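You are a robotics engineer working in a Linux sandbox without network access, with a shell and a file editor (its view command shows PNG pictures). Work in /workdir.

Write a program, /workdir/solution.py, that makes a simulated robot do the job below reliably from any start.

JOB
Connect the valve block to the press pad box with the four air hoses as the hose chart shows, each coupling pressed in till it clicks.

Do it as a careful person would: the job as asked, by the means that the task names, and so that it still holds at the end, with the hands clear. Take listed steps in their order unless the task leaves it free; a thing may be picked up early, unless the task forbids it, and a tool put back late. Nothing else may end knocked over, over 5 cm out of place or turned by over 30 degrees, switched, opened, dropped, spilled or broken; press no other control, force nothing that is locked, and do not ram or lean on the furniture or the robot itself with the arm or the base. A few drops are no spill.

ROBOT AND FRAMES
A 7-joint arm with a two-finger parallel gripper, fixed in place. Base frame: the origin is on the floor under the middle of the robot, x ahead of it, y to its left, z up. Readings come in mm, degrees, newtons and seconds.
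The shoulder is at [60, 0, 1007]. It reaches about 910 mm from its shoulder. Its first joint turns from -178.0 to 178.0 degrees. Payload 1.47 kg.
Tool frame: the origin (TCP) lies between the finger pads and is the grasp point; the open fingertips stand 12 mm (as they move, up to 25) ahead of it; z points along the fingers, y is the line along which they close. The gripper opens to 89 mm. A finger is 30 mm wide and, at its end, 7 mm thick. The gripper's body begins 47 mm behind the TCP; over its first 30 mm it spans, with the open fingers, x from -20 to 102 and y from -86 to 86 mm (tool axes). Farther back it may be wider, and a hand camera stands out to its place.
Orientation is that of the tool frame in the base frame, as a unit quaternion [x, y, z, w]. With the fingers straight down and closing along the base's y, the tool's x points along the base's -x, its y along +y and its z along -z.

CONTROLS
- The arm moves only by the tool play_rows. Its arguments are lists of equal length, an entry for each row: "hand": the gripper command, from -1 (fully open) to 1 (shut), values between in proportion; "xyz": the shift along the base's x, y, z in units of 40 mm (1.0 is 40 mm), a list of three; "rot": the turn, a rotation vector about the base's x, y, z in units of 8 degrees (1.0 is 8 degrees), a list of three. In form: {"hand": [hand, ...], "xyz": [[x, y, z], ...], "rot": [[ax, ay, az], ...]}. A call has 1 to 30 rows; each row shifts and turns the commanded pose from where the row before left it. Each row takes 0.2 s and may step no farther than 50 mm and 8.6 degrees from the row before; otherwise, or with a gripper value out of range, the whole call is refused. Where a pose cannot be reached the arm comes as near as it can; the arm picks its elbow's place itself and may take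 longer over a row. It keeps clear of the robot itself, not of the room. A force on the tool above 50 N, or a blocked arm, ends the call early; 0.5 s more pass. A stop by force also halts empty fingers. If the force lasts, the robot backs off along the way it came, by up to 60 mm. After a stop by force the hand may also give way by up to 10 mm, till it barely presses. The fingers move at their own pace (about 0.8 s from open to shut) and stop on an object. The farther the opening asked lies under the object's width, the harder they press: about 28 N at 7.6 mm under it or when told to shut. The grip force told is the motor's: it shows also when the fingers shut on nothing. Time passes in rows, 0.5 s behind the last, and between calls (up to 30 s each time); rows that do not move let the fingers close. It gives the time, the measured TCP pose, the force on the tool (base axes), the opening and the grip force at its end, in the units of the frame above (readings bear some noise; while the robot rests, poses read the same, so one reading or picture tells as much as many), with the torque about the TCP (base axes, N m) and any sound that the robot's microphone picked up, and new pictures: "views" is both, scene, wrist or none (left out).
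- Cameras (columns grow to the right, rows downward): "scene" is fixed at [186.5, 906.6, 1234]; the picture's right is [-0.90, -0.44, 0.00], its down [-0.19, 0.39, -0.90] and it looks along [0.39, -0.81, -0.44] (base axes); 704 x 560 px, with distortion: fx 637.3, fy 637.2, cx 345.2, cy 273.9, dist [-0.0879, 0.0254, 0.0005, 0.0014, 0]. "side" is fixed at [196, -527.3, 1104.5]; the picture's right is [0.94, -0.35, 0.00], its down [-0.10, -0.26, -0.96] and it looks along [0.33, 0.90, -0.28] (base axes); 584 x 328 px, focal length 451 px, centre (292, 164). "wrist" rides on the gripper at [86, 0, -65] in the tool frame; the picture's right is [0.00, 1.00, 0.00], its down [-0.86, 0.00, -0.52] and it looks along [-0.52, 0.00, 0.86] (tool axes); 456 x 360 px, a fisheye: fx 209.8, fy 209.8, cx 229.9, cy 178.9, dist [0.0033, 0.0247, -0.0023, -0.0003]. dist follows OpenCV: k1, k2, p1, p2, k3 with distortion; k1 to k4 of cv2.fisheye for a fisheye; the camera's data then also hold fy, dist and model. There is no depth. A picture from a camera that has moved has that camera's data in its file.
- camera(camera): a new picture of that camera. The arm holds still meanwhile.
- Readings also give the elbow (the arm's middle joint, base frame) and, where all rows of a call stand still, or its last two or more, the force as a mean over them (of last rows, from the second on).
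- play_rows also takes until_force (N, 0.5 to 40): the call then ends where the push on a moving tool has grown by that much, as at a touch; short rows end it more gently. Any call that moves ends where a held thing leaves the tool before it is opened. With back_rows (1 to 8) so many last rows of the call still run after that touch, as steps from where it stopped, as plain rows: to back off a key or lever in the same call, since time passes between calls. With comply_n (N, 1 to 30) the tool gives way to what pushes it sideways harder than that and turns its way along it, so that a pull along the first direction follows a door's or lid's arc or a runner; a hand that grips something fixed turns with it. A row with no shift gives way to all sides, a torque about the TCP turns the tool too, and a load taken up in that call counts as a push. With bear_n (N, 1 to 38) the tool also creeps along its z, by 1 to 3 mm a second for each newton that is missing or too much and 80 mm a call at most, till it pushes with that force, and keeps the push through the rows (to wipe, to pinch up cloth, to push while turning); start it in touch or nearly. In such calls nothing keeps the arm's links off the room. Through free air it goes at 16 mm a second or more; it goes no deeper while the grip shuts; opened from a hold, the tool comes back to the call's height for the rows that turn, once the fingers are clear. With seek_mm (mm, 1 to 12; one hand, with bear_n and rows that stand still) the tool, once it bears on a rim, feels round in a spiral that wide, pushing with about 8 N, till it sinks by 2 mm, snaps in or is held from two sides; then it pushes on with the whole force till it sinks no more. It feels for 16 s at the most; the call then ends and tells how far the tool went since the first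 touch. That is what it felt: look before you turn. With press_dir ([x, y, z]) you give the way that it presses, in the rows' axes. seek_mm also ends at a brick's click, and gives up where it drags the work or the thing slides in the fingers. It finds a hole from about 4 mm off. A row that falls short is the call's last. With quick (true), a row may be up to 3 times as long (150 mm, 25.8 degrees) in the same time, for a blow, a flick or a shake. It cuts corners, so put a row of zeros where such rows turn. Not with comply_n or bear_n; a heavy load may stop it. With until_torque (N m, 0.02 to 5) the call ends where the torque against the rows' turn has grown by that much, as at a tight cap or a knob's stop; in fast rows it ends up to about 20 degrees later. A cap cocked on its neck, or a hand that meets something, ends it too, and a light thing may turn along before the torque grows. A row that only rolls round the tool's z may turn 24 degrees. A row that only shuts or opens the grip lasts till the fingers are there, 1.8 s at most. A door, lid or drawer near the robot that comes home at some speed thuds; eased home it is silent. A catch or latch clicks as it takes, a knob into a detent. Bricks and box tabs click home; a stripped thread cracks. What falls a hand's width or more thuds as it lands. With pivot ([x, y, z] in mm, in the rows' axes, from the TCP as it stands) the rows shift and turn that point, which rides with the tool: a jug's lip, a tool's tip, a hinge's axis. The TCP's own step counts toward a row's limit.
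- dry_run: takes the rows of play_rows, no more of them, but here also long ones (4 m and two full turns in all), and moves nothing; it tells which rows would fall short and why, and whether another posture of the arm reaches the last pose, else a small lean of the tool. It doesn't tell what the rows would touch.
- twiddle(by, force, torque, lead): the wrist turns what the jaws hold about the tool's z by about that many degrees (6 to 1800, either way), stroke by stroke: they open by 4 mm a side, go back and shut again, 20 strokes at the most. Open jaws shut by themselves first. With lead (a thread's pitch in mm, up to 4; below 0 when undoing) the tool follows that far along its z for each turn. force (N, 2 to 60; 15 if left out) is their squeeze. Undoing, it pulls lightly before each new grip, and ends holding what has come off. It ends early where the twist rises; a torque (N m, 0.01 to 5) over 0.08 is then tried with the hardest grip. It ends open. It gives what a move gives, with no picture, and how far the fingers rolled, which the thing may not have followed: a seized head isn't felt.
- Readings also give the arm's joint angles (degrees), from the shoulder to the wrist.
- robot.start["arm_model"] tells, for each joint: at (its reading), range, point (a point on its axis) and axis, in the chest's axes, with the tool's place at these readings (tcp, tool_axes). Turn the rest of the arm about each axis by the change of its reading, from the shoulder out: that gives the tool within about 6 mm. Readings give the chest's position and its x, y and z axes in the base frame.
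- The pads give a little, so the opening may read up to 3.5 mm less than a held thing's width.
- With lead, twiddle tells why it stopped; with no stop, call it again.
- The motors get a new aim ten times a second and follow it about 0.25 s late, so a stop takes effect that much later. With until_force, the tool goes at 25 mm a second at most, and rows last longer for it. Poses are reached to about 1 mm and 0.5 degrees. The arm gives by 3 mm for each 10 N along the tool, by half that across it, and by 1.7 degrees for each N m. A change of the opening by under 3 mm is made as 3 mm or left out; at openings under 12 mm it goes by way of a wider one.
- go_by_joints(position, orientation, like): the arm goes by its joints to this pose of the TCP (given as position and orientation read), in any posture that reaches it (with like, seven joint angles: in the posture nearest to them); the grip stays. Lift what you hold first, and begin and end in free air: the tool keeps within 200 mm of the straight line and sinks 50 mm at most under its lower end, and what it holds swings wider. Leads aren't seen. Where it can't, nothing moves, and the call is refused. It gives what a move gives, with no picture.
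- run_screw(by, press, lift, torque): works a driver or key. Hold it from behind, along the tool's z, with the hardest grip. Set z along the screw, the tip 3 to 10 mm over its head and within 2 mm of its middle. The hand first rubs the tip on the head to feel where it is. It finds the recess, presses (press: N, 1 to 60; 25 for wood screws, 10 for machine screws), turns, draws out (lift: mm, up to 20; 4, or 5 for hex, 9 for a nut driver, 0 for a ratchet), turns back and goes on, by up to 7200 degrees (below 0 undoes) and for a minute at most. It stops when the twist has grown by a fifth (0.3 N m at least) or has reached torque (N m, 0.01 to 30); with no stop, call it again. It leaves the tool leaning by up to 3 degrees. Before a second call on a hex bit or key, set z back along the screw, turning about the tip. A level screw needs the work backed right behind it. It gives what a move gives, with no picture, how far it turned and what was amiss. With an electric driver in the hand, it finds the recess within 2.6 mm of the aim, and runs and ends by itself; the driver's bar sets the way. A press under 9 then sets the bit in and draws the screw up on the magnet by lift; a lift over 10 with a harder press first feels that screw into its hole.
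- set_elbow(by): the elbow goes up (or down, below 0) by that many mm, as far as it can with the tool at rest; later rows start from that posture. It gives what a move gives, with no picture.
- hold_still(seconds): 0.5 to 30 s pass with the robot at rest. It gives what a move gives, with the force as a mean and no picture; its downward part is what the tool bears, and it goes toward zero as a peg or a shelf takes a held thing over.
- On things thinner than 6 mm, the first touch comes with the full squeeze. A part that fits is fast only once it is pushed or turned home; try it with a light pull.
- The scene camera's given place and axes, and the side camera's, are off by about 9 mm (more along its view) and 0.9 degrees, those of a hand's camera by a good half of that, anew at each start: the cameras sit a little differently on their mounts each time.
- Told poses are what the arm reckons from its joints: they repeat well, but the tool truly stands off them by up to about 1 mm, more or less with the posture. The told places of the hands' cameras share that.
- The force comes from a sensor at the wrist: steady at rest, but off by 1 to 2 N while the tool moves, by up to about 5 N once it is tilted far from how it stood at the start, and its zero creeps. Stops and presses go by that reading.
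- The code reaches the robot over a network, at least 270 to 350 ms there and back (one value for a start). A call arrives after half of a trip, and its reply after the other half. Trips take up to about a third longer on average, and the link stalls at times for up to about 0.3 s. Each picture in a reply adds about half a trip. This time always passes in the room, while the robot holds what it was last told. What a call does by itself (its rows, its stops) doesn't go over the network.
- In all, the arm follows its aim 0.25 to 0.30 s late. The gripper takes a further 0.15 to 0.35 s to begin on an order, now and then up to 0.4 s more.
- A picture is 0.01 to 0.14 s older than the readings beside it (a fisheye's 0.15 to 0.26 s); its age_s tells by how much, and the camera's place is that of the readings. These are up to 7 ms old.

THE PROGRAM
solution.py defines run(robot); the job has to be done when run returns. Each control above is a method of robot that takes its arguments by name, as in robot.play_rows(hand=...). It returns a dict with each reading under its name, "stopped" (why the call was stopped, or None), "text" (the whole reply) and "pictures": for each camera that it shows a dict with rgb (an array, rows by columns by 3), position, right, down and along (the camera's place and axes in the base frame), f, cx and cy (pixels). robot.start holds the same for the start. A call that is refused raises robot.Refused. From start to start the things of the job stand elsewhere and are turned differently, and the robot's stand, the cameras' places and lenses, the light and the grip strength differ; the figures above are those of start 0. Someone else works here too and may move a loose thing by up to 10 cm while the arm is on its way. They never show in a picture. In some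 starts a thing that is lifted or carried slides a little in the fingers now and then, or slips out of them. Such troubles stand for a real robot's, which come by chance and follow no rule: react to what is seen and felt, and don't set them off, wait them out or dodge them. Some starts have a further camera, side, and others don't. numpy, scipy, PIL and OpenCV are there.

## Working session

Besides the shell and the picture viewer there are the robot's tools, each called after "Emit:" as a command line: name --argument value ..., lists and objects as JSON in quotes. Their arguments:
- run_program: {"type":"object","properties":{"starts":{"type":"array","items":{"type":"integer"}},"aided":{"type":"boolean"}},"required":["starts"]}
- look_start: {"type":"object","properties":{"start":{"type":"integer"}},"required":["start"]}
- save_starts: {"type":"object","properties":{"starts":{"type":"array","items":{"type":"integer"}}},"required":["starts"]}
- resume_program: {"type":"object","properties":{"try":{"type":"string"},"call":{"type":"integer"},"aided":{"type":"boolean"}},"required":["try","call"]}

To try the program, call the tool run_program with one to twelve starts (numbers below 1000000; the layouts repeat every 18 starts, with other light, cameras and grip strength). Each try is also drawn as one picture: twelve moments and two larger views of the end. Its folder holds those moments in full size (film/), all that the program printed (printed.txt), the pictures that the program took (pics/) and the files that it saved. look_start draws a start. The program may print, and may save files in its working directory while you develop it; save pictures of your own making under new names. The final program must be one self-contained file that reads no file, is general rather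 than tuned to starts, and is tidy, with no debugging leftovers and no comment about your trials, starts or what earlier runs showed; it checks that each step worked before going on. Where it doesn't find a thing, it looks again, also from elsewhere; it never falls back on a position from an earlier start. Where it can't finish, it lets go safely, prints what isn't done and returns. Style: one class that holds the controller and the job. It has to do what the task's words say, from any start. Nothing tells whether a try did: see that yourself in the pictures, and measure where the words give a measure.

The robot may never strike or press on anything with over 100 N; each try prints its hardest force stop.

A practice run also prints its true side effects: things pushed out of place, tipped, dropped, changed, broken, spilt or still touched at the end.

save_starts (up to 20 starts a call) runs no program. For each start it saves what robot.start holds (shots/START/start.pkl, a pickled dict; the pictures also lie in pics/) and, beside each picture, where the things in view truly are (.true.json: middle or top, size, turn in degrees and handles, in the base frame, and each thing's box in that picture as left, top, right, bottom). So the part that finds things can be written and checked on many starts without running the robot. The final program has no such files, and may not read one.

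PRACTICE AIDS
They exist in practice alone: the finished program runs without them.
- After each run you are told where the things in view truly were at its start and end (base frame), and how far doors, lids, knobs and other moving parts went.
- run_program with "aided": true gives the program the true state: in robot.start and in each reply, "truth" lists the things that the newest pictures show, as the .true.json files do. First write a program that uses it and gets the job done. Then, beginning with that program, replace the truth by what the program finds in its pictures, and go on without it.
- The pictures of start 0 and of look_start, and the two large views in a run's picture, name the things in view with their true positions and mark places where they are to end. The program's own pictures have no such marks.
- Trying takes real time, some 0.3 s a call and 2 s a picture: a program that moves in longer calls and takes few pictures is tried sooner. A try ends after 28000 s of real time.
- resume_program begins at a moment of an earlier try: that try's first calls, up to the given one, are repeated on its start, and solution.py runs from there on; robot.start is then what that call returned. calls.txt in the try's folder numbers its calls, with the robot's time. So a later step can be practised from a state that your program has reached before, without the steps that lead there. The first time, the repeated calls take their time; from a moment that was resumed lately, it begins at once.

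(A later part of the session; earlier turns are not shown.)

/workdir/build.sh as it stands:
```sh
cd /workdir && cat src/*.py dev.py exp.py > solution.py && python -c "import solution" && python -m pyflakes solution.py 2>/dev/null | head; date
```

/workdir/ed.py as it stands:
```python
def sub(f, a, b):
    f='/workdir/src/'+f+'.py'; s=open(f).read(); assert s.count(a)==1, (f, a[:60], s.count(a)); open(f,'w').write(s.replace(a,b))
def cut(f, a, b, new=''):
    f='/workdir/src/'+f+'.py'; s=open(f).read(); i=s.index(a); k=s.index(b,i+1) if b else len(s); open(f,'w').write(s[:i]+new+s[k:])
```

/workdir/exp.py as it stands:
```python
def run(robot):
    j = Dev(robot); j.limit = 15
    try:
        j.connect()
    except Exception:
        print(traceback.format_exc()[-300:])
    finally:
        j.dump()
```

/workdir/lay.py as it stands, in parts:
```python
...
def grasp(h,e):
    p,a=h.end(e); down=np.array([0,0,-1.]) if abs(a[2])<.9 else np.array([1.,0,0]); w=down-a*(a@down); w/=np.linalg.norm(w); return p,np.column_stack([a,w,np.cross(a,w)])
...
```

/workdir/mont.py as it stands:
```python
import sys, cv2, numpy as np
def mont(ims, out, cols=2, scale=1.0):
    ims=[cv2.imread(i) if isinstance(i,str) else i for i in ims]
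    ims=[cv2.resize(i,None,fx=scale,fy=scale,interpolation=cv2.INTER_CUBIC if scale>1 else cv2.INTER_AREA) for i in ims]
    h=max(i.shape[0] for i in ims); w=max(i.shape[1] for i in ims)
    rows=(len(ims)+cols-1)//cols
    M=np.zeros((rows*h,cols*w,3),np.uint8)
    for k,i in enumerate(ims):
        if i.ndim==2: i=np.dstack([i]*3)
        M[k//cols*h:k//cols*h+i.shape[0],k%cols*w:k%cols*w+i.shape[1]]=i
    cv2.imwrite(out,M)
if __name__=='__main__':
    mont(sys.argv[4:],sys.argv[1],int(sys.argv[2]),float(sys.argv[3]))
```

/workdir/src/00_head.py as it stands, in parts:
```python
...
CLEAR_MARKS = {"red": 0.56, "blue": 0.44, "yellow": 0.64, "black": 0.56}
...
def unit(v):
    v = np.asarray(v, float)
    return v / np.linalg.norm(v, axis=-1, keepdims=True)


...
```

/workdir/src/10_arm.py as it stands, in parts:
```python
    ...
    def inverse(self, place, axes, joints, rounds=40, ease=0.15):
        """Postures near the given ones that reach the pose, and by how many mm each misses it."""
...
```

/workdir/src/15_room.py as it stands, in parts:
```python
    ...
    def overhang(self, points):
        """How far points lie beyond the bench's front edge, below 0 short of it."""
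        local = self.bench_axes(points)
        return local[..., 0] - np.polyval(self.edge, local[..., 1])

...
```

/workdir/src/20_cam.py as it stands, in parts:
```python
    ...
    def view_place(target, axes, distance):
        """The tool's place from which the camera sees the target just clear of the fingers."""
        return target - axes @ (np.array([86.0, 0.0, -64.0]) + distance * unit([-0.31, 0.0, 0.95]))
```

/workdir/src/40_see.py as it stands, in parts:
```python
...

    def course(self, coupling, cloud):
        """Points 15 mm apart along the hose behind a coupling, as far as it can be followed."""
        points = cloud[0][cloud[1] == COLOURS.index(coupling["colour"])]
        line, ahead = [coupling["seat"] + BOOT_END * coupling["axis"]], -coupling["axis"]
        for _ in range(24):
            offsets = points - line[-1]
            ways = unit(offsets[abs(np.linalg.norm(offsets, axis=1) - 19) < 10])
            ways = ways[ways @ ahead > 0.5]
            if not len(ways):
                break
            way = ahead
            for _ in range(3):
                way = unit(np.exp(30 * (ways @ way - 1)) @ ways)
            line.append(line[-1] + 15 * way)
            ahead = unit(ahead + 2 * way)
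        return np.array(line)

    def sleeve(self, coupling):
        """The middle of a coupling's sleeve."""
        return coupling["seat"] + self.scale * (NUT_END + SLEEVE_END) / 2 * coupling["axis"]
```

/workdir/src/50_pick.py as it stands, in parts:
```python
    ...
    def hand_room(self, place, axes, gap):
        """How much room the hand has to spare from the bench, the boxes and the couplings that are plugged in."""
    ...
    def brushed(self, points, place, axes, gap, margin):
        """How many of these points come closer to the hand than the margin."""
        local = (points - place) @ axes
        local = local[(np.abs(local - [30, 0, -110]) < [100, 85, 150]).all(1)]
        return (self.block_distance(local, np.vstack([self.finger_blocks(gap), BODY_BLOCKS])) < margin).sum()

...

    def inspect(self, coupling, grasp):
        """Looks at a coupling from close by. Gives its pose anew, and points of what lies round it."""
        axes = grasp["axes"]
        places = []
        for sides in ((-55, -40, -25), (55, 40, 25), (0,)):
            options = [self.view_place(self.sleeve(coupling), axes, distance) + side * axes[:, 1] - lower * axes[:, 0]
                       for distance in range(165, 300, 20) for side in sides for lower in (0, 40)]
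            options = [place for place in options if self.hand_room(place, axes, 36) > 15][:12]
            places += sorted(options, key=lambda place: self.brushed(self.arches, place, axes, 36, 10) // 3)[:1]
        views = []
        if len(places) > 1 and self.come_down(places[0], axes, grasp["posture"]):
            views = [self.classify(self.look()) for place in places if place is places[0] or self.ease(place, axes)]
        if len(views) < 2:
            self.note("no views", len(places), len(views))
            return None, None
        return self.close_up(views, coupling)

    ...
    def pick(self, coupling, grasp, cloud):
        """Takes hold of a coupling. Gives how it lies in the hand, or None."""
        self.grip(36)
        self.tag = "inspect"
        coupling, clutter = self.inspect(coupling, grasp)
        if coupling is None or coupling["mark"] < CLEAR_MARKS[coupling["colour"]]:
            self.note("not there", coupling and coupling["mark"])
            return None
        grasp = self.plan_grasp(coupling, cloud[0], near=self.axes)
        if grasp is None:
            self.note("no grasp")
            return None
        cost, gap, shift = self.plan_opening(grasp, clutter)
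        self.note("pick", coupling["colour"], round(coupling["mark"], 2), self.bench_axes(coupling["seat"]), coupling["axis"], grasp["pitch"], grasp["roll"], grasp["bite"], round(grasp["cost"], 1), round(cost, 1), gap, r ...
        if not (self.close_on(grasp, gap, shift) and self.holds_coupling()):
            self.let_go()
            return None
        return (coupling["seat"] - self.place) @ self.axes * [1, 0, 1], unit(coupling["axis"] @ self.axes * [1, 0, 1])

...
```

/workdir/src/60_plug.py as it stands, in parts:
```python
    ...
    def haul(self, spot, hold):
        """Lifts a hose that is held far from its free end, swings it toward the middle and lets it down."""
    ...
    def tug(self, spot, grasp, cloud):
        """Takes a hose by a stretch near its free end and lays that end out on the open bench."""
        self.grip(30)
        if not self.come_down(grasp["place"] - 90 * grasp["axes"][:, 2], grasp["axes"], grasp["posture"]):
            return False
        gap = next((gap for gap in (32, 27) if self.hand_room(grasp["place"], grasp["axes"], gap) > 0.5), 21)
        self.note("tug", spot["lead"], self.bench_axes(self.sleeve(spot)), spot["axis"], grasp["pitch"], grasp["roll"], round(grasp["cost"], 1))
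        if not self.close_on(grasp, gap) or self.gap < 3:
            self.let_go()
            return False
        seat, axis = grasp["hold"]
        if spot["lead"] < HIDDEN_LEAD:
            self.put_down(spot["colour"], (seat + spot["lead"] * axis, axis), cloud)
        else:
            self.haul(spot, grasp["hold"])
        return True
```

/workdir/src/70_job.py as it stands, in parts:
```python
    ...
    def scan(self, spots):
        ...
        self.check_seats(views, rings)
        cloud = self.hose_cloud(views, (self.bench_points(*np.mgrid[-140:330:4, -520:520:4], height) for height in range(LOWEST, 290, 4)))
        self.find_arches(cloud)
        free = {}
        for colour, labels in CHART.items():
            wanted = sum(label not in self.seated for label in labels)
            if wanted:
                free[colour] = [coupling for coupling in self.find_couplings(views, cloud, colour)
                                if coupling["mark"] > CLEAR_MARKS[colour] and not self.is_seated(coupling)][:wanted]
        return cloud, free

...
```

```bash
cd /workdir && python - <<'EOF'
from ed import *
sub('60_plug','''self.haul(spot, grasp["hold"])''','''self.haul(spot, (np.zeros(3), unit(axis * [1, 1, 0])))''')
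sub('50_pick','''            options = [place for place in options if self.hand_room(place, axes, 36) > 15][:12]
''','''            misses = self.inverse(np.array(options), axes, [grasp["posture"]] * len(options), 15, 0)[1]
            options = [place for place, miss in zip(options, misses) if miss < 1 and self.hand_room(place, axes, 36) > 15][:12]
''')
EOF
time python hang.py h 0 32
```

```text
0 1 -201 tW!tW hb0 ; 1 2 -200 tH hb0 ; 2 3 -157 tT hb0 ; 3 4 -74 tB hb0 ; 4 WAIST -183 t1 hb1 ; 5 HEEL -139 t2 hb0 ; 6 TOE -214 t3 hb0 ; 7 BALL -191 tt4 hb0 ; 8 1 -208 tW hb0 ; 9 2 -165 tH hb0 ; 10 3 -201 tT!T hb0 ; 11 4 -140 tB hb0 ; 12 WAIST -233 ttt1 hb0 ; 13 HEEL -70 t2 hb0 ; 14 TOE -117 t3!t3 hb3 ; 15 BALL -169 t4 hb1 ; 16 1 -185 tW hb0 ; 17 2 -137 tH!H hb1 ; 18 3 -206 tT hb2 ; 19 4 -236 ttB hb0 ; 20 WAIST -216 t1!1 hb0 ; 21 HEEL -202 t!t!tt!t2 hb1 ; 22 TOE -192 tttttt FAIL hb0 ; 23 BALL -140 t4 hb0 ; 24 1 -86 tW hb0 ; 25 2 -122 tH hb0 ; 26 3 -240 ttttT hb0 ; 27 4 -194 ttt!tt!t FAIL hb3 ; 28 WAIST -224 t1 hb0 ; 29 HEEL -222 tttt2!2 hb0 ; 30 TOE -143 t3 hb0 ; 31 BALL -247 t!t!tt4 hb0 
done 30 of 32
real	2m42.085s
user	5m13.959s
sys	0m0.648s
```

```bash
cd /workdir && ALL=1 python sv.py c_10 730:731 | tr ';' '\n' | grep option | cut -c1-120; python sv.py c_10 53 334 354 412 645 730 1043 1100 n8
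```

```text
  option red 0.9 [167 60 8.] [ 0. -1. 0.1] 1.5
  option black 0.9 [ 35 -165 7.] [0.4 0.9 0. ] None
  option black 0.9 [ 52 -159 7.] [0.7 0.7 0. ] 0.7
```

View /workdir/v/a.png

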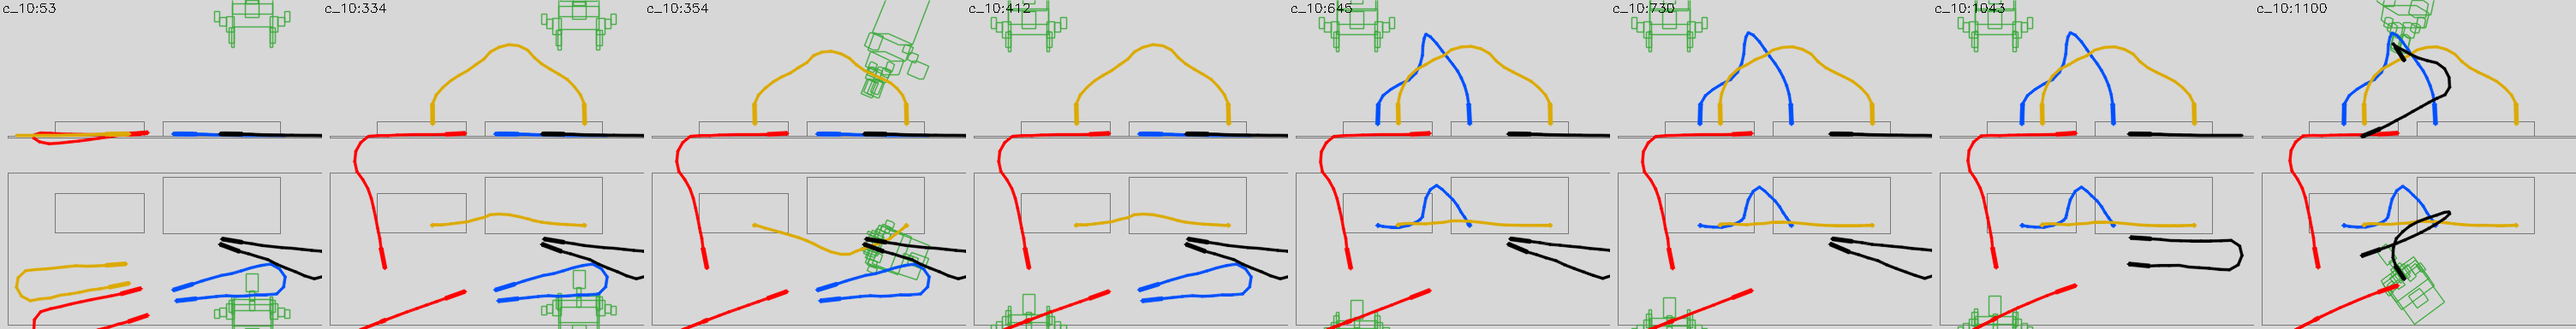

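```bash
cd /workdir && python - <<'EOF'
from ed import *
cut('50_pick','''    def inspect(self''','''        views = []
        if len(places) > 1''','''    def lookouts(self, coupling, grasp):
        """Three places side by side from which the hand, turned as for the grasp, sees a coupling well."""
        axes, offsets = grasp["axes"], np.array(list(itertools.product(range(-84, 85, 14), range(165, 300, 20), (0, 40))))
        places = np.array([self.view_place(self.sleeve(coupling), axes, distance) + axes @ [-lower, side, 0] for side, distance, lower in offsets])
        misses = self.inverse(places, axes, [grasp["posture"]] * len(places), 15, 0)[1]
        costs = np.array([0.3 * self.brushed(self.arches, place, axes, 36, 10) if miss < 1 and self.hand_room(place, axes, 36) > 15
                          else np.inf for place, miss in zip(places, misses)]) + offsets @ [0, 0.04, 0.005]
        for side in (-56, 56, 0):
            best = np.argmin(costs + abs(offsets[:, 0] - side) / 40)
            if costs[best] < np.inf:
                yield places[best]
            costs[abs(offsets[:, 0] - offsets[best, 0]) < 20] = np.inf

    def inspect(self, coupling, grasp):
        """Looks at a coupling from close by. Gives its pose anew, and points of what lies round it."""
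        axes, places = grasp["axes"], list(self.lookouts(coupling, grasp))
''')
sub('70_job','''if coupling["mark"] > CLEAR_MARKS[colour] and not''','''if self.shows_clearly(coupling) and not''')
sub('50_pick','''if coupling is None or coupling["mark"] < CLEAR_MARKS[coupling["colour"]]:''','''if coupling is None or not self.shows_clearly(coupling):''')
sub('40_see','''    def course(self''','''    def shows_clearly(self, coupling):
        """Whether a fit is good enough to be a coupling. Against the floor it need not be as good."""
        return coupling["mark"] > CLEAR_MARKS[coupling["colour"]] - 0.05 * (self.overhang(coupling["seat"]) > 0)

    def course(self''')
EOF
sed -n '/def lookouts/,/def close_up/p' src/50_pick.py | tail -14; sed -i 's/j.limit = 15/j.limit = 18/' exp.py; sh build.sh && N=450 python mock.py 2>&1 | tail -3; (python sim.py d 30 90 > /tmp/a.txt 2>&1 &)
```

```text
            costs[abs(offsets[:, 0] - offsets[best, 0]) < 20] = np.inf

    def inspect(self, coupling, grasp):
        """Looks at a coupling from close by. Gives its pose anew, and points of what lies round it."""
        axes, places = grasp["axes"], list(self.lookouts(coupling, grasp))
        views = []
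        if len(places) > 1 and self.come_down(places[0], axes, grasp["posture"]):
            views = [self.classify(self.look()) for place in places if place is places[0] or self.ease(place, axes)]
        if len(views) < 2:
            self.note("no views", len(places), len(views))
            return None, None
        return self.close_up(views, coupling)

    def close_up(self, views, coupling):
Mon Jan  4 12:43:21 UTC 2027
1 clicked 1 true; TOE TOE! BALL! 2 HEEL HEEL HEEL HEEL! tug tug! HEEL! tug 234
mock: enough
```

Emit:
run_program --starts '[9,10,11,12,13,14,15,16,17]' --aided true

```text
start 9: the program ran to its end; ended at 1584 s after 661 calls; force stops 0; side effects: none; picture: runs/017_start9/film.png
truly, at the start (base frame, mm): red air hose middle [360.0, 437.0, 729.0]; red coupling middle [414.0, 304.0, 733.0], turned -79.0 degrees; red coupling middle [435.0, 313.0, 731.0], turned 18.0 degrees; blue air hose middle [555.0, -24.0, 727.0]; blue coupling middle [464.0, 96.0, 731.0], turned -155.0 degrees; blue coupling middle [503.0, 111.0, 731.0], turned 38.0 degrees; yellow air hose middle [482.0, 466.0, 727.0]; yellow coupling middle [514.0, 324.0, 731.0], turned -168.0 degrees; yellow coupling middle [550.0, 334.0, 731.0], turned -173.0 degrees; black air hose middle [578.0, 115.0, 727.0]; black coupling middle [500.0, 239.0, 731.0], turned 173.0 degrees; black coupling middle [540.0, 257.0, 731.0], turned -171.0 degrees; valve block middle [629.0, 442.0, 750.0], turned -77.0 degrees
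truly, at the end (base frame, mm): red air hose middle [606.0, 351.0, 868.0]; red coupling middle [582.0, 511.0, 775.0], turned 43.0 degrees; red coupling middle [644.0, 196.0, 775.0], turned 11.0 degrees; blue air hose middle [657.0, 345.0, 878.0]; blue coupling middle [626.0, 261.0, 775.0], turned 70.0 degrees; blue coupling middle [594.0, 460.0, 775.0], turned 25.0 degrees; yellow air hose middle [666.0, 244.0, 887.0]; yellow coupling middle [606.0, 409.0, 775.0], turned 144.0 degrees; yellow coupling middle [679.0, 66.0, 775.0], turned -167.0 degrees; black air hose middle [677.0, 270.0, 900.0]; black coupling middle [662.0, 131.0, 775.0], turned 63.0 degrees; black coupling middle [617.0, 359.0, 775.0], turned 20.0 degrees; press pad box middle [700.0, 176.0, 749.0], turned -75.0 degrees
8 clicked 8 true; TOE 3! tug 3 4 BALL 2 HEEL WAIST 1 249

start 10: the program ran to its end; ended at 1888 s after 759 calls; force stops 0; side effects: none; picture: runs/017_start10/film.png
truly, at the start (base frame, mm): red air hose middle [517.0, 332.0, 725.0]; red coupling middle [464.0, 194.0, 732.0], turned 153.0 degrees; red coupling middle [545.0, 181.0, 731.0], turned -178.0 degrees; blue air hose middle [476.0, -87.0, 727.0]; blue coupling middle [478.0, 60.0, 731.0], turned 70.0 degrees; blue coupling middle [521.0, 55.0, 731.0], turned -5.0 degrees; yellow air hose middle [617.0, 329.0, 728.0]; yellow coupling middle [627.0, 191.0, 731.0], turned -9.0 degrees; yellow coupling middle [568.0, 185.0, 731.0], turned -9.0 degrees; black air hose middle [501.0, -208.0, 728.0]; black coupling middle [589.0, -93.0, 732.0], turned -158.0 degrees; black coupling middle [571.0, -83.0, 731.0], turned -14.0 degrees
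truly, at the end (base frame, mm): red air hose middle [716.0, 102.0, 891.0]; red coupling middle [754.0, 266.0, 775.0], turned 148.0 degrees; red coupling middle [639.0, -47.0, 775.0], turned 161.0 degrees; blue air hose middle [728.0, 103.0, 906.0]; blue coupling middle [657.0, 19.0, 775.0], turned -2.0 degrees; blue coupling middle [739.0, 216.0, 775.0], turned -5.0 degrees; yellow air hose middle [677.0, -10.0, 831.0]; yellow coupling middle [604.0, -179.0, 775.0], turned 162.0 degrees; yellow coupling middle [723.0, 165.0, 775.0], turned 172.0 degrees; black air hose middle [681.0, -8.0, 907.0]; black coupling middle [621.0, -113.0, 775.0], turned -16.0 degrees; black coupling middle [707.0, 116.0, 775.0], turned -68.0 degrees; press pad box middle [677.0, -93.0, 749.0], turned -105.0 degrees
8 clicked 8 true; 4! TOE 3 2 HEEL BALL! WAIST 1 tug 4! BALL 4 257

start 11: the program ran to its end; ended at 1399 s after 587 calls; force stops 0; side effects: none; picture: runs/017_start11/film.png
truly, at the start (base frame, mm): red air hose middle [537.0, 409.0, 730.0]; red coupling middle [444.0, 282.0, 734.0], turned 103.0 degrees; red coupling middle [585.0, 252.0, 734.0], turned 175.0 degrees; blue air hose middle [454.0, -110.0, 729.0]; blue coupling middle [438.0, 38.0, 734.0], turned 6.0 degrees; blue coupling middle [482.0, 36.0, 734.0], turned 1.0 degrees; yellow air hose middle [517.0, 312.0, 730.0]; yellow coupling middle [463.0, 172.0, 734.0], turned 152.0 degrees; yellow coupling middle [535.0, 161.0, 734.0], turned 155.0 degrees; black air hose middle [554.0, -38.0, 730.0]; black coupling middle [541.0, 109.0, 734.0], turned 138.0 degrees; black coupling middle [585.0, 106.0, 734.0], turned 164.0 degrees; press pad box middle [684.0, 29.0, 752.0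], turned -98.0 degrees; valve block middle [705.0, 324.0, 753.0], turned -98.0 degrees
truly, at the end (base frame, mm): red air hose middle [695.0, 228.0, 890.0]; red coupling middle [685.0, 407.0, 778.0], turned 145.0 degrees; red coupling middle [640.0, 71.0, 779.0], turned 179.0 degrees; blue air hose middle [704.0, 226.0, 876.0]; blue coupling middle [649.0, 139.0, 778.0], turned 62.0 degrees; blue coupling middle [678.0, 354.0, 778.0], turned 10.0 degrees; yellow air hose middle [666.0, 129.0, 867.0]; yellow coupling middle [671.0, 301.0, 778.0], turned -165.0 degrees; yellow coupling middle [621.0, -66.0, 779.0], turned -127.0 degrees; black air hose middle [698.0, 136.0, 898.0]; black coupling middle [631.0, 2.0, 778.0], turned 40.0 degrees; black coupling middle [664.0, 248.0, 778.0], turned 4.0 degrees; valve block middle [705.0, 324.0, 753.0], turned -98.0 degrees
8 clicked 7 true; 4 BALL WAIST 1 3 TOE 2 HEEL 244

start 12: the program ran to its end; ended at 1692 s after 707 calls; force stops 0; side effects: none; picture: runs/017_start12/film.png
truly, at the start (base frame, mm): red air hose middle [545.0, 428.0, 741.0]; red coupling middle [449.0, 307.0, 743.0], turned -24.0 degrees; red coupling middle [488.0, 304.0, 743.0], turned 150.0 degrees; blue air hose middle [471.0, -98.0, 740.0]; blue coupling middle [476.0, 52.0, 743.0], turned 167.0 degrees; blue coupling middle [500.0, 43.0, 743.0], turned -132.0 degrees; yellow air hose middle [560.0, 446.0, 743.0]; yellow coupling middle [558.0, 303.0, 743.0], turned -172.0 degrees; yellow coupling middle [605.0, 306.0, 743.0], turned -169.0 degrees; black air hose middle [546.0, -9.0, 739.0]; black coupling middle [563.0, 138.0, 743.0], turned 125.0 degrees; black coupling middle [606.0, 126.0,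 743.0], turned 149.0 degrees; press pad box middle [710.0, 52.0, 761.0], turned -93.0 degrees
truly, at the end (base frame, mm): red air hose middle [683.0, 234.0, 854.0]; red coupling middle [696.0, 421.0, 787.0], turned 4.0 degrees; red coupling middle [662.0, 90.0, 787.0], turned -34.0 degrees; blue air hose middle [694.0, 261.0, 925.0]; blue coupling middle [667.0, 158.0, 787.0], turned 21.0 degrees; blue coupling middle [687.0, 369.0, 787.0], turned 3.0 degrees; yellow air hose middle [674.0, 145.0, 857.0]; yellow coupling middle [679.0, 317.0, 787.0], turned 9.0 degrees; yellow coupling middle [655.0, -48.0, 787.0], turned 8.0 degrees; black air hose middle [710.0, 143.0, 911.0]; black coupling middle [659.0, 21.0, 787.0], turned 47.0 degrees; black coupling middle [670.0, 264.0, 787.0], turned 2.0 degrees; press pad box middle [710.0, 52.0, 761.0], turned -93.0 degrees
8 clicked 8 true; 4 BALL TOE 3 2 HEEL tug WAIST 1 254

start 13: the program ran to its end; ended at 1441 s after 630 calls; force stops 0; side effects: none; picture: runs/017_start13/film.png
truly, at the start (base frame, mm): red air hose middle [537.0, 421.0, 734.0]; red coupling middle [464.0, 290.0, 736.0], turned 161.0 degrees; red coupling middle [541.0, 273.0, 736.0], turned 175.0 degrees; blue air hose middle [528.0, -105.0, 731.0]; blue coupling middle [488.0, 36.0, 736.0], turned 78.0 degrees; blue coupling middle [509.0, 41.0, 736.0], turned 18.0 degrees; yellow air hose middle [584.0, 389.0, 734.0]; yellow coupling middle [586.0, 242.0, 736.0], turned 2.0 degrees; yellow coupling middle [622.0, 247.0, 736.0], turned 9.0 degrees; black air hose middle [597.0, -32.0, 732.0]; black coupling middle [574.0, 114.0, 736.0], turned 32.0 degrees; black coupling middle [617.0, 114.0, 736.0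], turned 157.0 degrees; valve block middle [715.0, 362.0, 754.0], turned -99.0 degrees
truly, at the end (base frame, mm): red air hose middle [711.0, 256.0, 874.0]; red coupling middle [697.0, 443.0, 779.0], turned 131.0 degrees; red coupling middle [675.0, 107.0, 779.0], turned 157.0 degrees; blue air hose middle [723.0, 255.0, 875.0]; blue coupling middle [672.0, 175.0, 779.0], turned 53.0 degrees; blue coupling middle [689.0, 392.0, 779.0], turned 3.0 degrees; yellow air hose middle [723.0, 163.0, 878.0]; yellow coupling middle [682.0, 340.0, 779.0], turned 132.0 degrees; yellow coupling middle [682.0, -29.0, 779.0], turned -167.0 degrees; black air hose middle [726.0, 181.0, 898.0]; black coupling middle [679.0, 39.0, 779.0], turned 46.0 degrees; black coupling middle [674.0, 289.0, 779.0], turned 1.0 degrees; valve block middle [715.0, 362.0, 754.0], turned -99.0 degrees
8 clicked 7 true; TOE 3 4 BALL WAIST 1 2 HEEL 246

start 14: the program ran to its end; ended at 1489 s after 622 calls; force stops 0; side effects: none; picture: runs/017_start14/film.png
truly, at the start (base frame, mm): red air hose middle [604.0, 288.0, 734.0]; red coupling middle [556.0, 150.0, 738.0], turned 123.0 degrees; red coupling middle [600.0, 142.0, 738.0], turned 134.0 degrees; blue air hose middle [459.0, -195.0, 734.0]; blue coupling middle [488.0, -49.0, 738.0], turned -18.0 degrees; blue coupling middle [536.0, -71.0, 738.0], turned 6.0 degrees; yellow air hose middle [629.0, 191.0, 736.0]; yellow coupling middle [596.0, 46.0, 738.0], turned -178.0 degrees; yellow coupling middle [638.0, 59.0, 738.0], turned -179.0 degrees; black air hose middle [574.0, -217.0, 734.0]; black coupling middle [558.0, -67.0, 738.0], turned -126.0 degrees; black coupling middle [646.0, -84.0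, 738.0], turned 141.0 degrees; press pad box middle [725.0, -124.0, 755.0], turned -100.0 degrees
truly, at the end (base frame, mm): red air hose middle [753.0, 59.0, 896.0]; red coupling middle [781.0, 232.0, 780.0], turned 161.0 degrees; red coupling middle [685.0, -83.0, 780.0], turned 172.0 degrees; blue air hose middle [781.0, 78.0, 900.0]; blue coupling middle [697.0, -19.0, 780.0], turned 15.0 degrees; blue coupling middle [763.0, 185.0, 780.0], turned -3.0 degrees; yellow air hose middle [734.0, -52.0, 875.0]; yellow coupling middle [744.0, 139.0, 780.0], turned 129.0 degrees; yellow coupling middle [662.0, -211.0, 780.0], turned 171.0 degrees; black air hose middle [737.0, -37.0, 874.0]; black coupling middle [673.0, -147.0, 780.0], turned -12.0 degrees; black coupling middle [726.0, 92.0, 780.0], turned -98.0 degrees; press pad box middle [725.0, -124.0, 755.0], turned -100.0 degrees
8 clicked 8 true; TOE 3 WAIST 1 2 HEEL BALL 4 247

start 15: the program ran to its end; ended at 2381 s after 912 calls; force stops 0; side effects: none; picture: runs/017_start15/film.png
truly, at the start (base frame, mm): red air hose middle [406.0, 488.0, 742.0]; red coupling middle [391.0, 339.0, 746.0], turned 13.0 degrees; red coupling middle [455.0, 347.0, 746.0], turned 129.0 degrees; blue air hose middle [533.0, 142.0, 758.0]; blue coupling middle [405.0, 204.0, 746.0], turned 62.0 degrees; blue coupling middle [414.0, 231.0, 746.0], turned 53.0 degrees; yellow air hose middle [451.0, 551.0, 744.0]; yellow coupling middle [477.0, 405.0, 746.0], turned 8.0 degrees; yellow coupling middle [496.0, 417.0, 746.0], turned -1.0 degrees; black air hose middle [560.0, 183.0, 744.0]; black coupling middle [496.0, 315.0, 746.0], turned 18.0 degrees; black coupling middle [539.0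, 329.0, 746.0], turned 18.0 degrees; press pad box middle [662.0, 224.0, 763.0], turned -76.0 degrees; valve block middle [569.0, 508.0, 764.0], turned -73.0 degrees
truly, at the end (base frame, mm): red air hose middle [581.0, 426.0, 881.0]; red coupling middle [518.0, 575.0, 789.0], turned 163.0 degrees; red coupling middle [608.0, 245.0, 790.0], turned -161.0 degrees; blue air hose middle [586.0, 383.0, 843.0]; blue coupling middle [589.0, 311.0, 789.0], turned 9.0 degrees; blue coupling middle [533.0, 525.0, 789.0], turned -152.0 degrees; yellow air hose middle [615.0, 311.0, 851.0]; yellow coupling middle [548.0, 474.0, 789.0], turned -113.0 degrees; yellow coupling middle [640.0, 114.0, 790.0], turned -76.0 degrees; black air hose middle [600.0, 304.0, 835.0]; black coupling middle [622.0, 179.0, 789.0], turned 32.0 degrees; black coupling middle [563.0, 424.0, 789.0], turned -155.0 degrees; valve block middle [569.0, 508.0, 764.0], turned -73.0 degrees; press pad box middle [662.0, 224.0, 763.0], turned -76.0 degrees; hose chart middle [799.0, 397.0, 874.0], turned -76.0 degrees
8 clicked 8 true; TOE WAIST 1 TOE! 3 tug! tug TOE BALL tug 4 tug HEEL 2 287

start 16: the program ran to its end; ended at 1567 s after 644 calls; force stops 0; side effects: none; picture: runs/017_start16/film.png
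truly, at the start (base frame, mm): red air hose middle [476.0, 351.0, 733.0]; red coupling middle [506.0, 206.0, 742.0], turned -154.0 degrees; red coupling middle [547.0, 222.0, 742.0], turned -159.0 degrees; blue air hose middle [542.0, -181.0, 738.0]; blue coupling middle [483.0, -41.0, 742.0], turned -173.0 degrees; blue coupling middle [524.0, -36.0, 742.0], turned -33.0 degrees; yellow air hose middle [593.0, 307.0, 737.0]; yellow coupling middle [609.0, 165.0, 742.0], turned -174.0 degrees; yellow coupling middle [647.0, 165.0, 742.0], turned -174.0 degrees; black air hose middle [592.0, -98.0, 741.0]; black coupling middle [582.0, 48.0, 741.0], turned -4.0 degrees; black coupling middle [607.0, 48.0, 741.0], turned 1.0 degrees
truly, at the end (base frame, mm): red air hose middle [689.0, 157.0, 905.0]; red coupling middle [703.0, 324.0, 786.0], turned 176.0 degrees; red coupling middle [668.0, -9.0, 787.0], turned 160.0 degrees; blue air hose middle [731.0, 121.0, 893.0]; blue coupling middle [676.0, 59.0, 786.0], turned 74.0 degrees; blue coupling middle [705.0, 269.0, 786.0], turned 11.0 degrees; yellow air hose middle [702.0, 36.0, 895.0]; yellow coupling middle [708.0, 216.0, 786.0], turned 139.0 degrees; yellow coupling middle [653.0, -148.0, 786.0], turned 176.0 degrees; black air hose middle [722.0, 58.0, 897.0]; black coupling middle [709.0, 162.0, 786.0], turned -163.0 degrees; black coupling middle [660.0, -79.0, 787.0], turned -141.0 degrees; press pad box middle [714.0, -50.0, 760.0], turned -96.0 degrees
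8 clicked 8 true; TOE 3! tug 3 2 HEEL 4 BALL WAIST 1 252

start 17: the program ran to its end; ended at 1749 s after 723 calls; force stops 0; side effects: none; picture: runs/017_start17/film.png
truly, at the start (base frame, mm): red air hose middle [435.0, 198.0, 729.0]; red coupling middle [419.0, 50.0, 733.0], turned 179.0 degrees; red coupling middle [462.0, 55.0, 733.0], turned 167.0 degrees; blue air hose middle [411.0, -230.0, 729.0]; blue coupling middle [383.0, -107.0, 733.0], turned -159.0 degrees; blue coupling middle [410.0, -70.0, 733.0], turned 6.0 degrees; yellow air hose middle [559.0, 159.0, 729.0]; yellow coupling middle [500.0, 26.0, 733.0], turned 150.0 degrees; yellow coupling middle [541.0, 11.0, 733.0], turned 132.0 degrees; black air hose middle [396.0, -138.0, 732.0]; black coupling middle [428.0, 7.0, 734.0], turned -18.0 degrees; black coupling middle [459.0, -12.0, 733.0], turned -27.0 degrees; valve block middle [645.0, 93.0, 751.0], turned -101.0 degrees
truly, at the end (base frame, mm): red air hose middle [605.0, 1.0, 897.0]; red coupling middle [631.0, 176.0, 776.0], turned 109.0 degrees; red coupling middle [562.0, -136.0, 777.0], turned 169.0 degrees; blue air hose middle [622.0, 4.0, 902.0]; blue coupling middle [578.0, -70.0, 776.0], turned 51.0 degrees; blue coupling middle [620.0, 124.0, 776.0], turned -1.0 degrees; yellow air hose middle [581.0, -83.0, 882.0]; yellow coupling middle [610.0, 73.0, 776.0], turned 177.0 degrees; yellow coupling middle [528.0, -267.0, 776.0], turned 179.0 degrees; black air hose middle [591.0, -63.0, 907.0]; black coupling middle [545.0, -201.0, 776.0], turned 9.0 degrees; black coupling middle [600.0, 22.0, 776.0], turned -2.0 degrees; valve block middle [645.0, 93.0, 751.0], turned -101.0 degrees
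8 clicked 8 true; WAIST 1 4 BALL BALL 2 HEEL 3 TOE 254
```

```bash
cd /workdir && cp -r src old/src17 && cat /tmp/a.txt; cat nt.sh; grep -h -c "" runs/017_*/notes.txt | tr '\n' ' '; grep -E "HEARD|STOPPED|SEAT|refused" runs/017_*/notes.txt | cut -c1-200 | grep -v refused; grep -c refused runs/017_*/notes.txt | tr '\n' ' '; grep -c "HELD" runs/017_*/notes.txt | tr '\n' ' '
```

```text
37 8 T 3 2! W 1 2! B 4! bla 4 2 H  hb 2 
55 8 T 3 2 H B! W red 1 B 4! bla 4  hb 3 
67 7 4 B T 3 W 1 H blu blu blu! blu blu! blu! blu! blu blu blu blu! blu blu! blu blu   hb 30 
70 8 T 3 2 H B! W red 1 B! bla B 4  hb 4 
d done 59 of 60 clean 41 fell 0 moves 8.8 hb 1.1 hard 0.0 cpu 45.7 t 1429.6
# nt.sh RUN START [from to]: condensed notes
grep -v "  bear\|  option\|  spot\|\] down\|\] gap 1[45]\|  bore\|  in \|\] hold" /workdir/runs/0$1_start$2/notes.txt | grep -v "box.*\[ *-\?[01]\.[0-9]\? \+-\?[01]\.[0-9]\? \+-\?0\. *\]" | awk -F'[][|]' -v a=${3:-0} -v b=${4:-99999} '$2>=a&&$2<=b' | sed -E 's/stopped in row [0-9]+://; s/the force on the tool changed by.*/F/; s/ +/ /g; s/(gap [0-9.]+).*/\1/; s/(wiggled [^]]*\]).*/\1/; s/([0-9]{2})\.[0-9]?/\1/g; s/HELD BACK/HB/; s/RESULT /=/; s/scene /#/; /#/!s/^\[[0-9|]+\] //' | cut -c1-${W:-110} | awk '{printf "%s%s", $0, (/^=/ ? "\n" : "; ")}'
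271 191 230 200 199 342 207 236 218 runs/017_start10/notes.txt:[1472|91] HEARD thud
runs/017_start10/notes.txt:[1472|91] STOPPED stopped in row 13: the held thing left the tool; the commanded pose is now the measured one
runs/017_start12/notes.txt:[1415|92] SEAT 4 True 0.44 [ 0.7  2.3 -4.1] False
runs/017_start15/notes.txt:[273|20] SEAT TOE False 0.46 [ 0.3  0.6 -2.5] False
runs/017_start17/notes.txt:[743|51] SEAT BALL False 0.48 [-0.8  6.7  9.8] False
runs/017_start17/notes.txt:[771|52] STOPPED stopped in row 2: the held thing left the tool; the commanded pose is now the measured one
runs/017_start17/notes.txt:[844|57] SEAT BALL False 0.36 [-2.5  3.7  4.3] False
runs/017_start10/notes.txt:0 runs/017_start11/notes.txt:0 runs/017_start12/notes.txt:0 runs/017_start13/notes.txt:0 runs/017_start14/notes.txt:0 runs/017_start15/notes.txt:0 runs/017_start16/notes.txt:0 runs/017_start17/notes.txt:0 runs/017_start9/notes.txt:0 runs/017_start10/notes.txt:4 runs/017_start11/notes.txt:0 runs/017_start12/notes.txt:1 runs/017_start13/notes.txt:1 runs/017_start14/notes.txt:0 runs/017_start15/notes.txt:2 runs/017_start16/notes.txt:0 runs/017_start17/notes.txt:0 runs/017_start9/notes.txt:0 
```

```bash
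cd /workdir && cat scenes.py; python scenes.py w500 n3 17_9 -1 17_10 -1 17_11 -1 17_12 -1 17_13 -1 17_14 -1 17_15 -1 17_16 -1 17_17 -1
```

```text
"""scenes.py [wWIDTH] [nCOLS] RUN_START idx|all ...: scene pictures cropped to the bench"""
import sys,pickle,cv2,numpy as np
from mont import mont
ims=[];cols=4;W=450
for x in sys.argv[1:]:
    if x[0]=='w': W=int(x[1:]); continue
    if x[0]=='n': cols=int(x[1:]); continue
    if '_' in x:
        r,n=x.split('_'); L=pickle.load(open(f'runs/{int(r):03d}_start{n}/log.pkl','rb')); S=L['scenes']; nm=x
        v=L.get('scene_cam') or pickle.load(open(f'shots/{n}/start.pkl','rb'))['pictures']['scene']; a=np.radians(L['facing']); c,s=np.cos(a),np.sin(a)
        P=np.r_[L['middle'][:2],L['bench']]+np.array([(250,330,0),(250,-380,0),(-80,300,0),(-80,-300,0),(0,150,250),(0,-200,250)])@np.array([(c,s,0),(s,-c,0),(0,0,1)])
        Q=(P-v['position'])@np.array([v['right'],v['down'],v['along']]).T; px=Q[:,:2]/Q[:,2:]*v['f']+[v['cx'],v['cy']]
        m=(px.min(0)+px.max(0))/2; k=W/max(np.ptp(px,axis=0)*[1,1.25]); continue
    for i in (range(len(S)) if x=='all' else [int(x)]):
        im=cv2.warpAffine(cv2.imdecode(S[i],1),np.array([[k,0,W/2-k*m[0]],[0,k,W*.4-k*m[1]]]),(W,int(W*.8)),flags=cv2.INTER_CUBIC); cv2.putText(im,f'{nm}:{i}',(2,14),0,.55,(0,255,0),2); ims.append(im)
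mont(ims,'v/a.png',cols)
```

View /workdir/v/a.png

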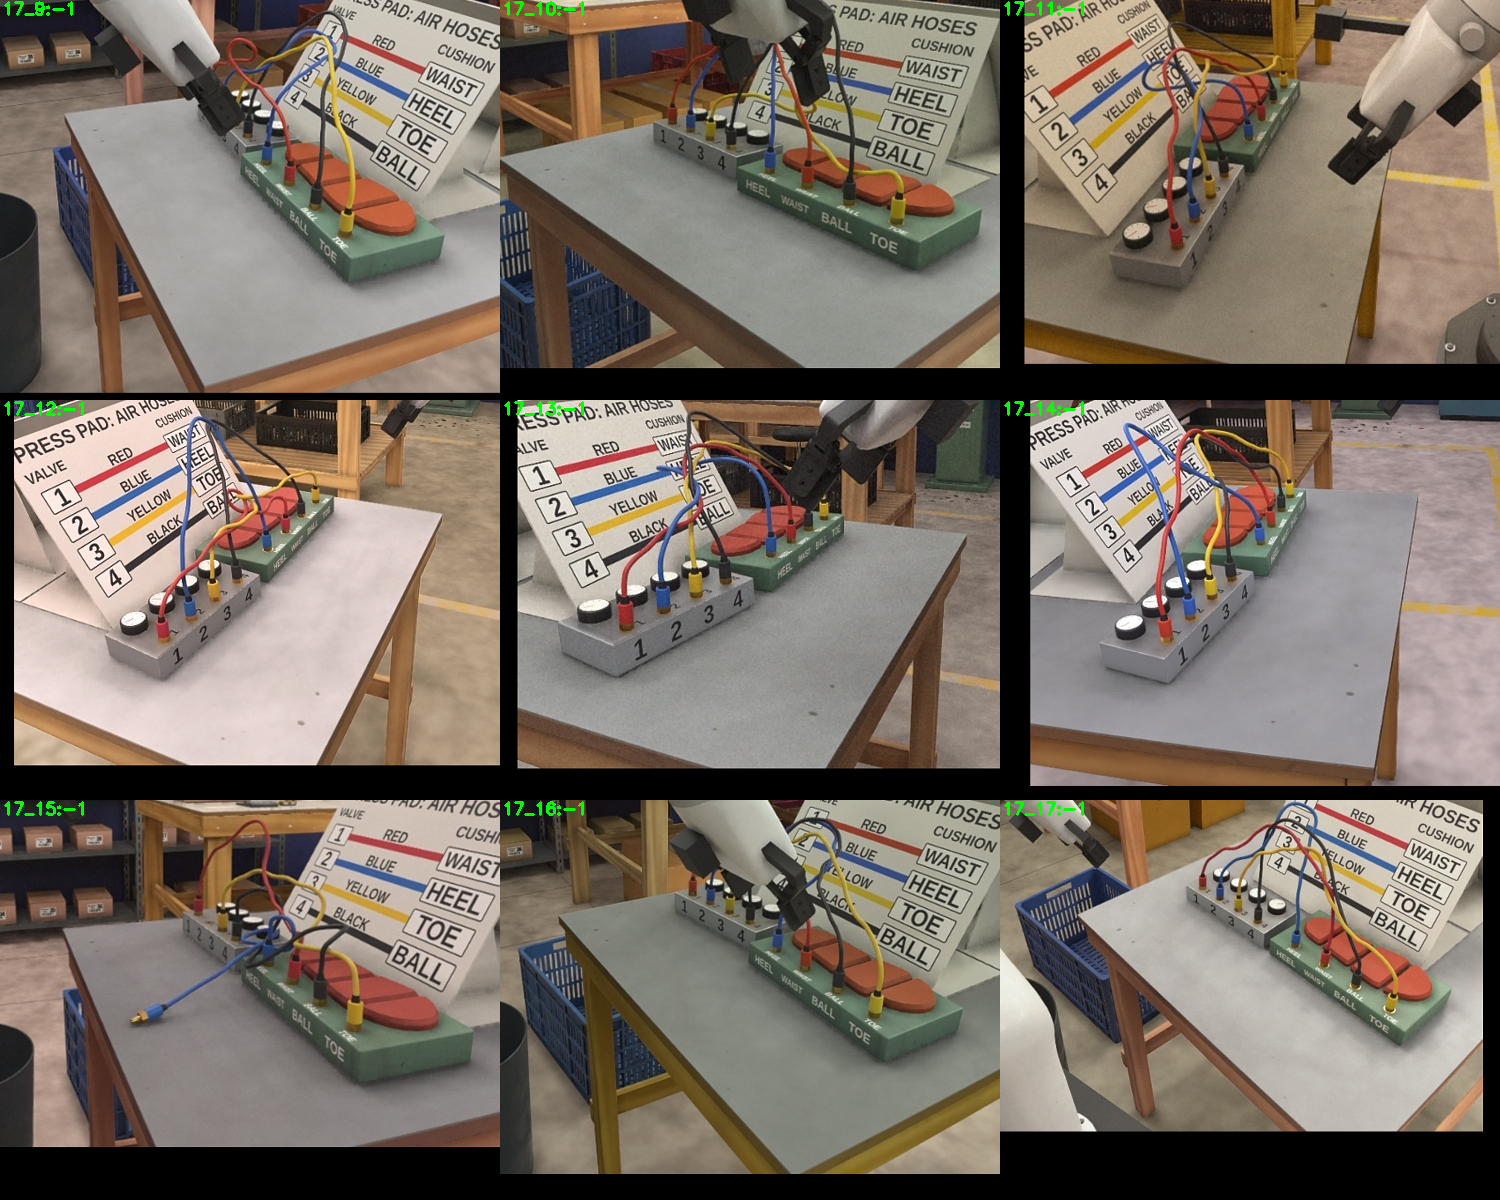

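```bash
cd /workdir && for k in 9 16; do echo "== $k"; sh nt.sh 17 $k | sed -n 2,4p | cut -c1-500; done; echo == 10; sh nt.sh 17 10 | sed -n '1p;6p;9,12p' | cut -c1-600; echo == 15; sh nt.sh 17 15 | cut -c1-600; echo == 17;  sh nt.sh 17 17 | sed -n 4,5p | cut -c1-900
```

```text
== 9
[262|20] #1; pick yellow 0.77 [124 -21 6.8] [-0.9 0.4 -0.2] 158 0 11 0.4 53 20 -0.6; wiggled [-2. 1. 10]; gap 0.0; =yellow 3 False
[368|27] #2; tug 33 [ 84 -43 21] [-0.9 0.2 -0.2] 180 -8 0.1; wiggled [-1.9 1.4 3.7]; gap 5.1; =yellow tug True
[465|31] #3; pick yellow 0.85 [ 185 -103 6. ] [-1. -0.2 -0.2] 158 0 11 0.1 2.4 20 -0.6; =yellow 3 True
== 16
[238|20] #1; pick yellow 0.87 [135 -52 6.7] [-0.8 0.5 -0.2] 158 8 11 0.2 11 28 6.2; wiggled [-0.5 1.5 12]; gap 0.0; =yellow 3 False
[346|27] #2; tug 33 [ 91 -74 22 ] [-0.8 0.5 -0.2] 0 0 0.2; wiggled [ 1.2 -1.5 5. ]; gap 5.0; =yellow tug True
[452|31] #3; pick yellow 0.89 [168 -38 7.6] [-0.9 0.4 -0.2] 158 0 11 0.1 0.0 28 0.0; =yellow 3 True
== 10
[72|10] #0; pick black 0.77 [ 59 -153 8.2] [0.4 0.9 0. ] 158 0 6.7 0.6 23 28 6.3; wiggled [-0.7 -0.1 9.7]; gap 0.0; =black 4 False
[854|58] #5; [883|59] #6; HB [ 95 -162 106] [ 2.5 -0.7 0.4] F; pick black 0.85 [ 62 -154 8.7] [0.4 0.9 0.1] 165 0 4 4.5 5.6 28 6.3; wiggled [-0.4 2. 6.9]; gap 1.2; =black BALL False
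[1309|84] #10; tug 63 [ 63 -231 8. ] [ 0.6 0.8 -0. ] 25 0 0.9; gap 5.2; =black tug True
[1414|88] #11; pick black 0.76 [ 116 -141 7.8] [ 0.4 0.9 -0. ] 158 0 6.7 1.1 17 28 -6.3; wiggled [ 0.9 -0.2 4. ]; HEARD thud; STOPPED the held thing left the tool; the commanded pose is now the measured one; HB [ 122 -167 213] [ 0.6 -0.6 0.5] the held thing left the tool; the commanded pose is; put down 0.0; =black 4 False
[1535|95] #12; pick black 0.74 [ 241 -213 8.2] [-0.7 0.8 0. ] 158 0 6.7 0.5 11 28 -1.6; =black BALL True
[1724|105] #13; pick black 0.81 [220 -66 7. ] [-1. 0.2 -0.2] 158 345 8.5 0.2 0.4 28 0.0; =black 4 True
== 15
[74|10] #0; pick yellow 0.86 [67 67 8.1] [-0.1 -1. 0. ] 165 0 6.7 1.4 28 28 6.4; =yellow TOE True
SEAT TOE False 0.46 [ 0.3 0.6 -2.5] False; [273|20] #1; pick red 0.86 [121 8.9 8. ] [ 0.2 -1. 0. ] 158 0 6.7 0.5 0.1 28 0.0; =red WAIST True
[457|30] #2; pick red 0.83 [144 88 6. ] [-0.9 0.2 -0.2] 158 8 11 0.1 1.5 28 0.0; =red 1 True
[608|40] #3; no grasp; =yellow TOE False
[691|47] #4; pick yellow 0.83 [ 117 -138 8.4] [-0.8 -0.6 -0.3] 158 45 6.7 1.2 8.5 20 1.8; =yellow 3 True
[876|58] #5; tug 63 [-30 -76 58] [-0.3 -1. -0.1] 180 0 2.9; gap 0.0; =yellow tug False
[967|62] #6; tug 123 [-67 -30 65 ] [-0.3 -0.9 -0.3] 155 8 3.6; gap 5.3; [1011|62] #7; HB [ 43 42 126] [ 2.9 -1.7 -0.1] F; =yellow tug True
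HB [108 52 175] [ 3.6 -0.9 -1.5] F; [1087|66] #8; pick yellow 0.91 [ 97 156 7.8] [-0.7 0.7 -0. ] 165 0 6.7 1.9 0.5 28 0.0; =yellow TOE True
[1277|78] #9; pick black 0.81 [89 -5.8 8.2] [-0.3 1. 0. ] 158 0 6.7 1.3 0.2 28 0.0; =black BALL True
[1449|88] #10; [1495|92] #11; [1540|96] #12; [1586|100] #13; [1632|104] #14; tug 93 [28 27 12 ] [-0.1 1. -0.1] 50 330 4.8; gap 5.3; =black tug True
[1739|108] #15; pick black 0.76 [149 86 7.5] [-0.5 0.9 -0. ] 158 0 6.7 0.6 0.1 28 0.0; =black 4 True
[1906|119] #16; [1953|123] #17; tug 230 [205 -98 19] [-0.8 -0.4 -0.4] 155 0 0.1; gap 5.6; =blue tug True
[2058|127] #18; pick blue 0.86 [ 108 -348 8. ] [-0. -1. 0.] 158 0 6.7 0.6 15 28 6.4; =blue HEEL True
[2251|137] #19; pick blue 0.81 [192 -89 5.8] [-0.9 -0.4 -0.2] 165 0 11 0.5 2.0 28 0.0; =blue 2 True
== 17
[585|41] #3; pick black 0.66 [ 128 -241 7.6] [-0.9 -0.4 -0. ] 158 0 6.7 0.7 8.6 20 0.0; wiggled [ 0.2 -0.8 3.3]; =black BALL True
SEAT BALL False 0.48 [-0.8 6.7 9.8] False; [743|51] #4; STOPPED the held thing left the tool; the commanded pose is now the measured one; SEAT BALL False 0.36 [-2.5 3.7 4.3] False; [844|57] #5; [890|61] #6; pick black 0.72 [ -0.5 -169 45] [-0.8 -0.5 -0.3] 165 15 4 3.9 0.2 28 1.6; =black BALL True
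```

```bash
cd /workdir && cat show.py | head -30; python show.py -c 130,40,330,240 -s 2 -n 3 17_9 20 21 22 17_16 20 21 22 17_10 10 11 12
```

```text
"""show.py RUN idx... [-c x0,y0,x1,y1] [-s scale] [-n cols]: montage of logged wrist views"""
import sys, pickle, glob, cv2, numpy as np
from mont import mont
a=sys.argv[1:]; crop=None; sc=1; cols=4; ims=[]; L=None
while a:
    x=a.pop(0)
    if x=='-c': crop=list(map(int,a.pop(0).split(',')))
    elif x=='-s': sc=float(a.pop(0))
    elif x=='-n': cols=int(a.pop(0))
    elif '_' in x: r,n=x.split('_'); L=pickle.load(open(f'runs/{int(r):03d}_start{n}/log.pkl','rb'))['log']; nm=x
    else:
        im=L[int(x)]['rgb'][...,::-1]
        if crop: im=im[crop[1]:crop[3],crop[0]:crop[2]]
        im=cv2.resize(im,None,fx=sc,fy=sc,interpolation=cv2.INTER_CUBIC)
        cv2.putText(im,nm+':'+x,(2,12),0,0.45,(0,255,0),1); ims.append(im)
mont(ims,'v/a.png',cols)
```

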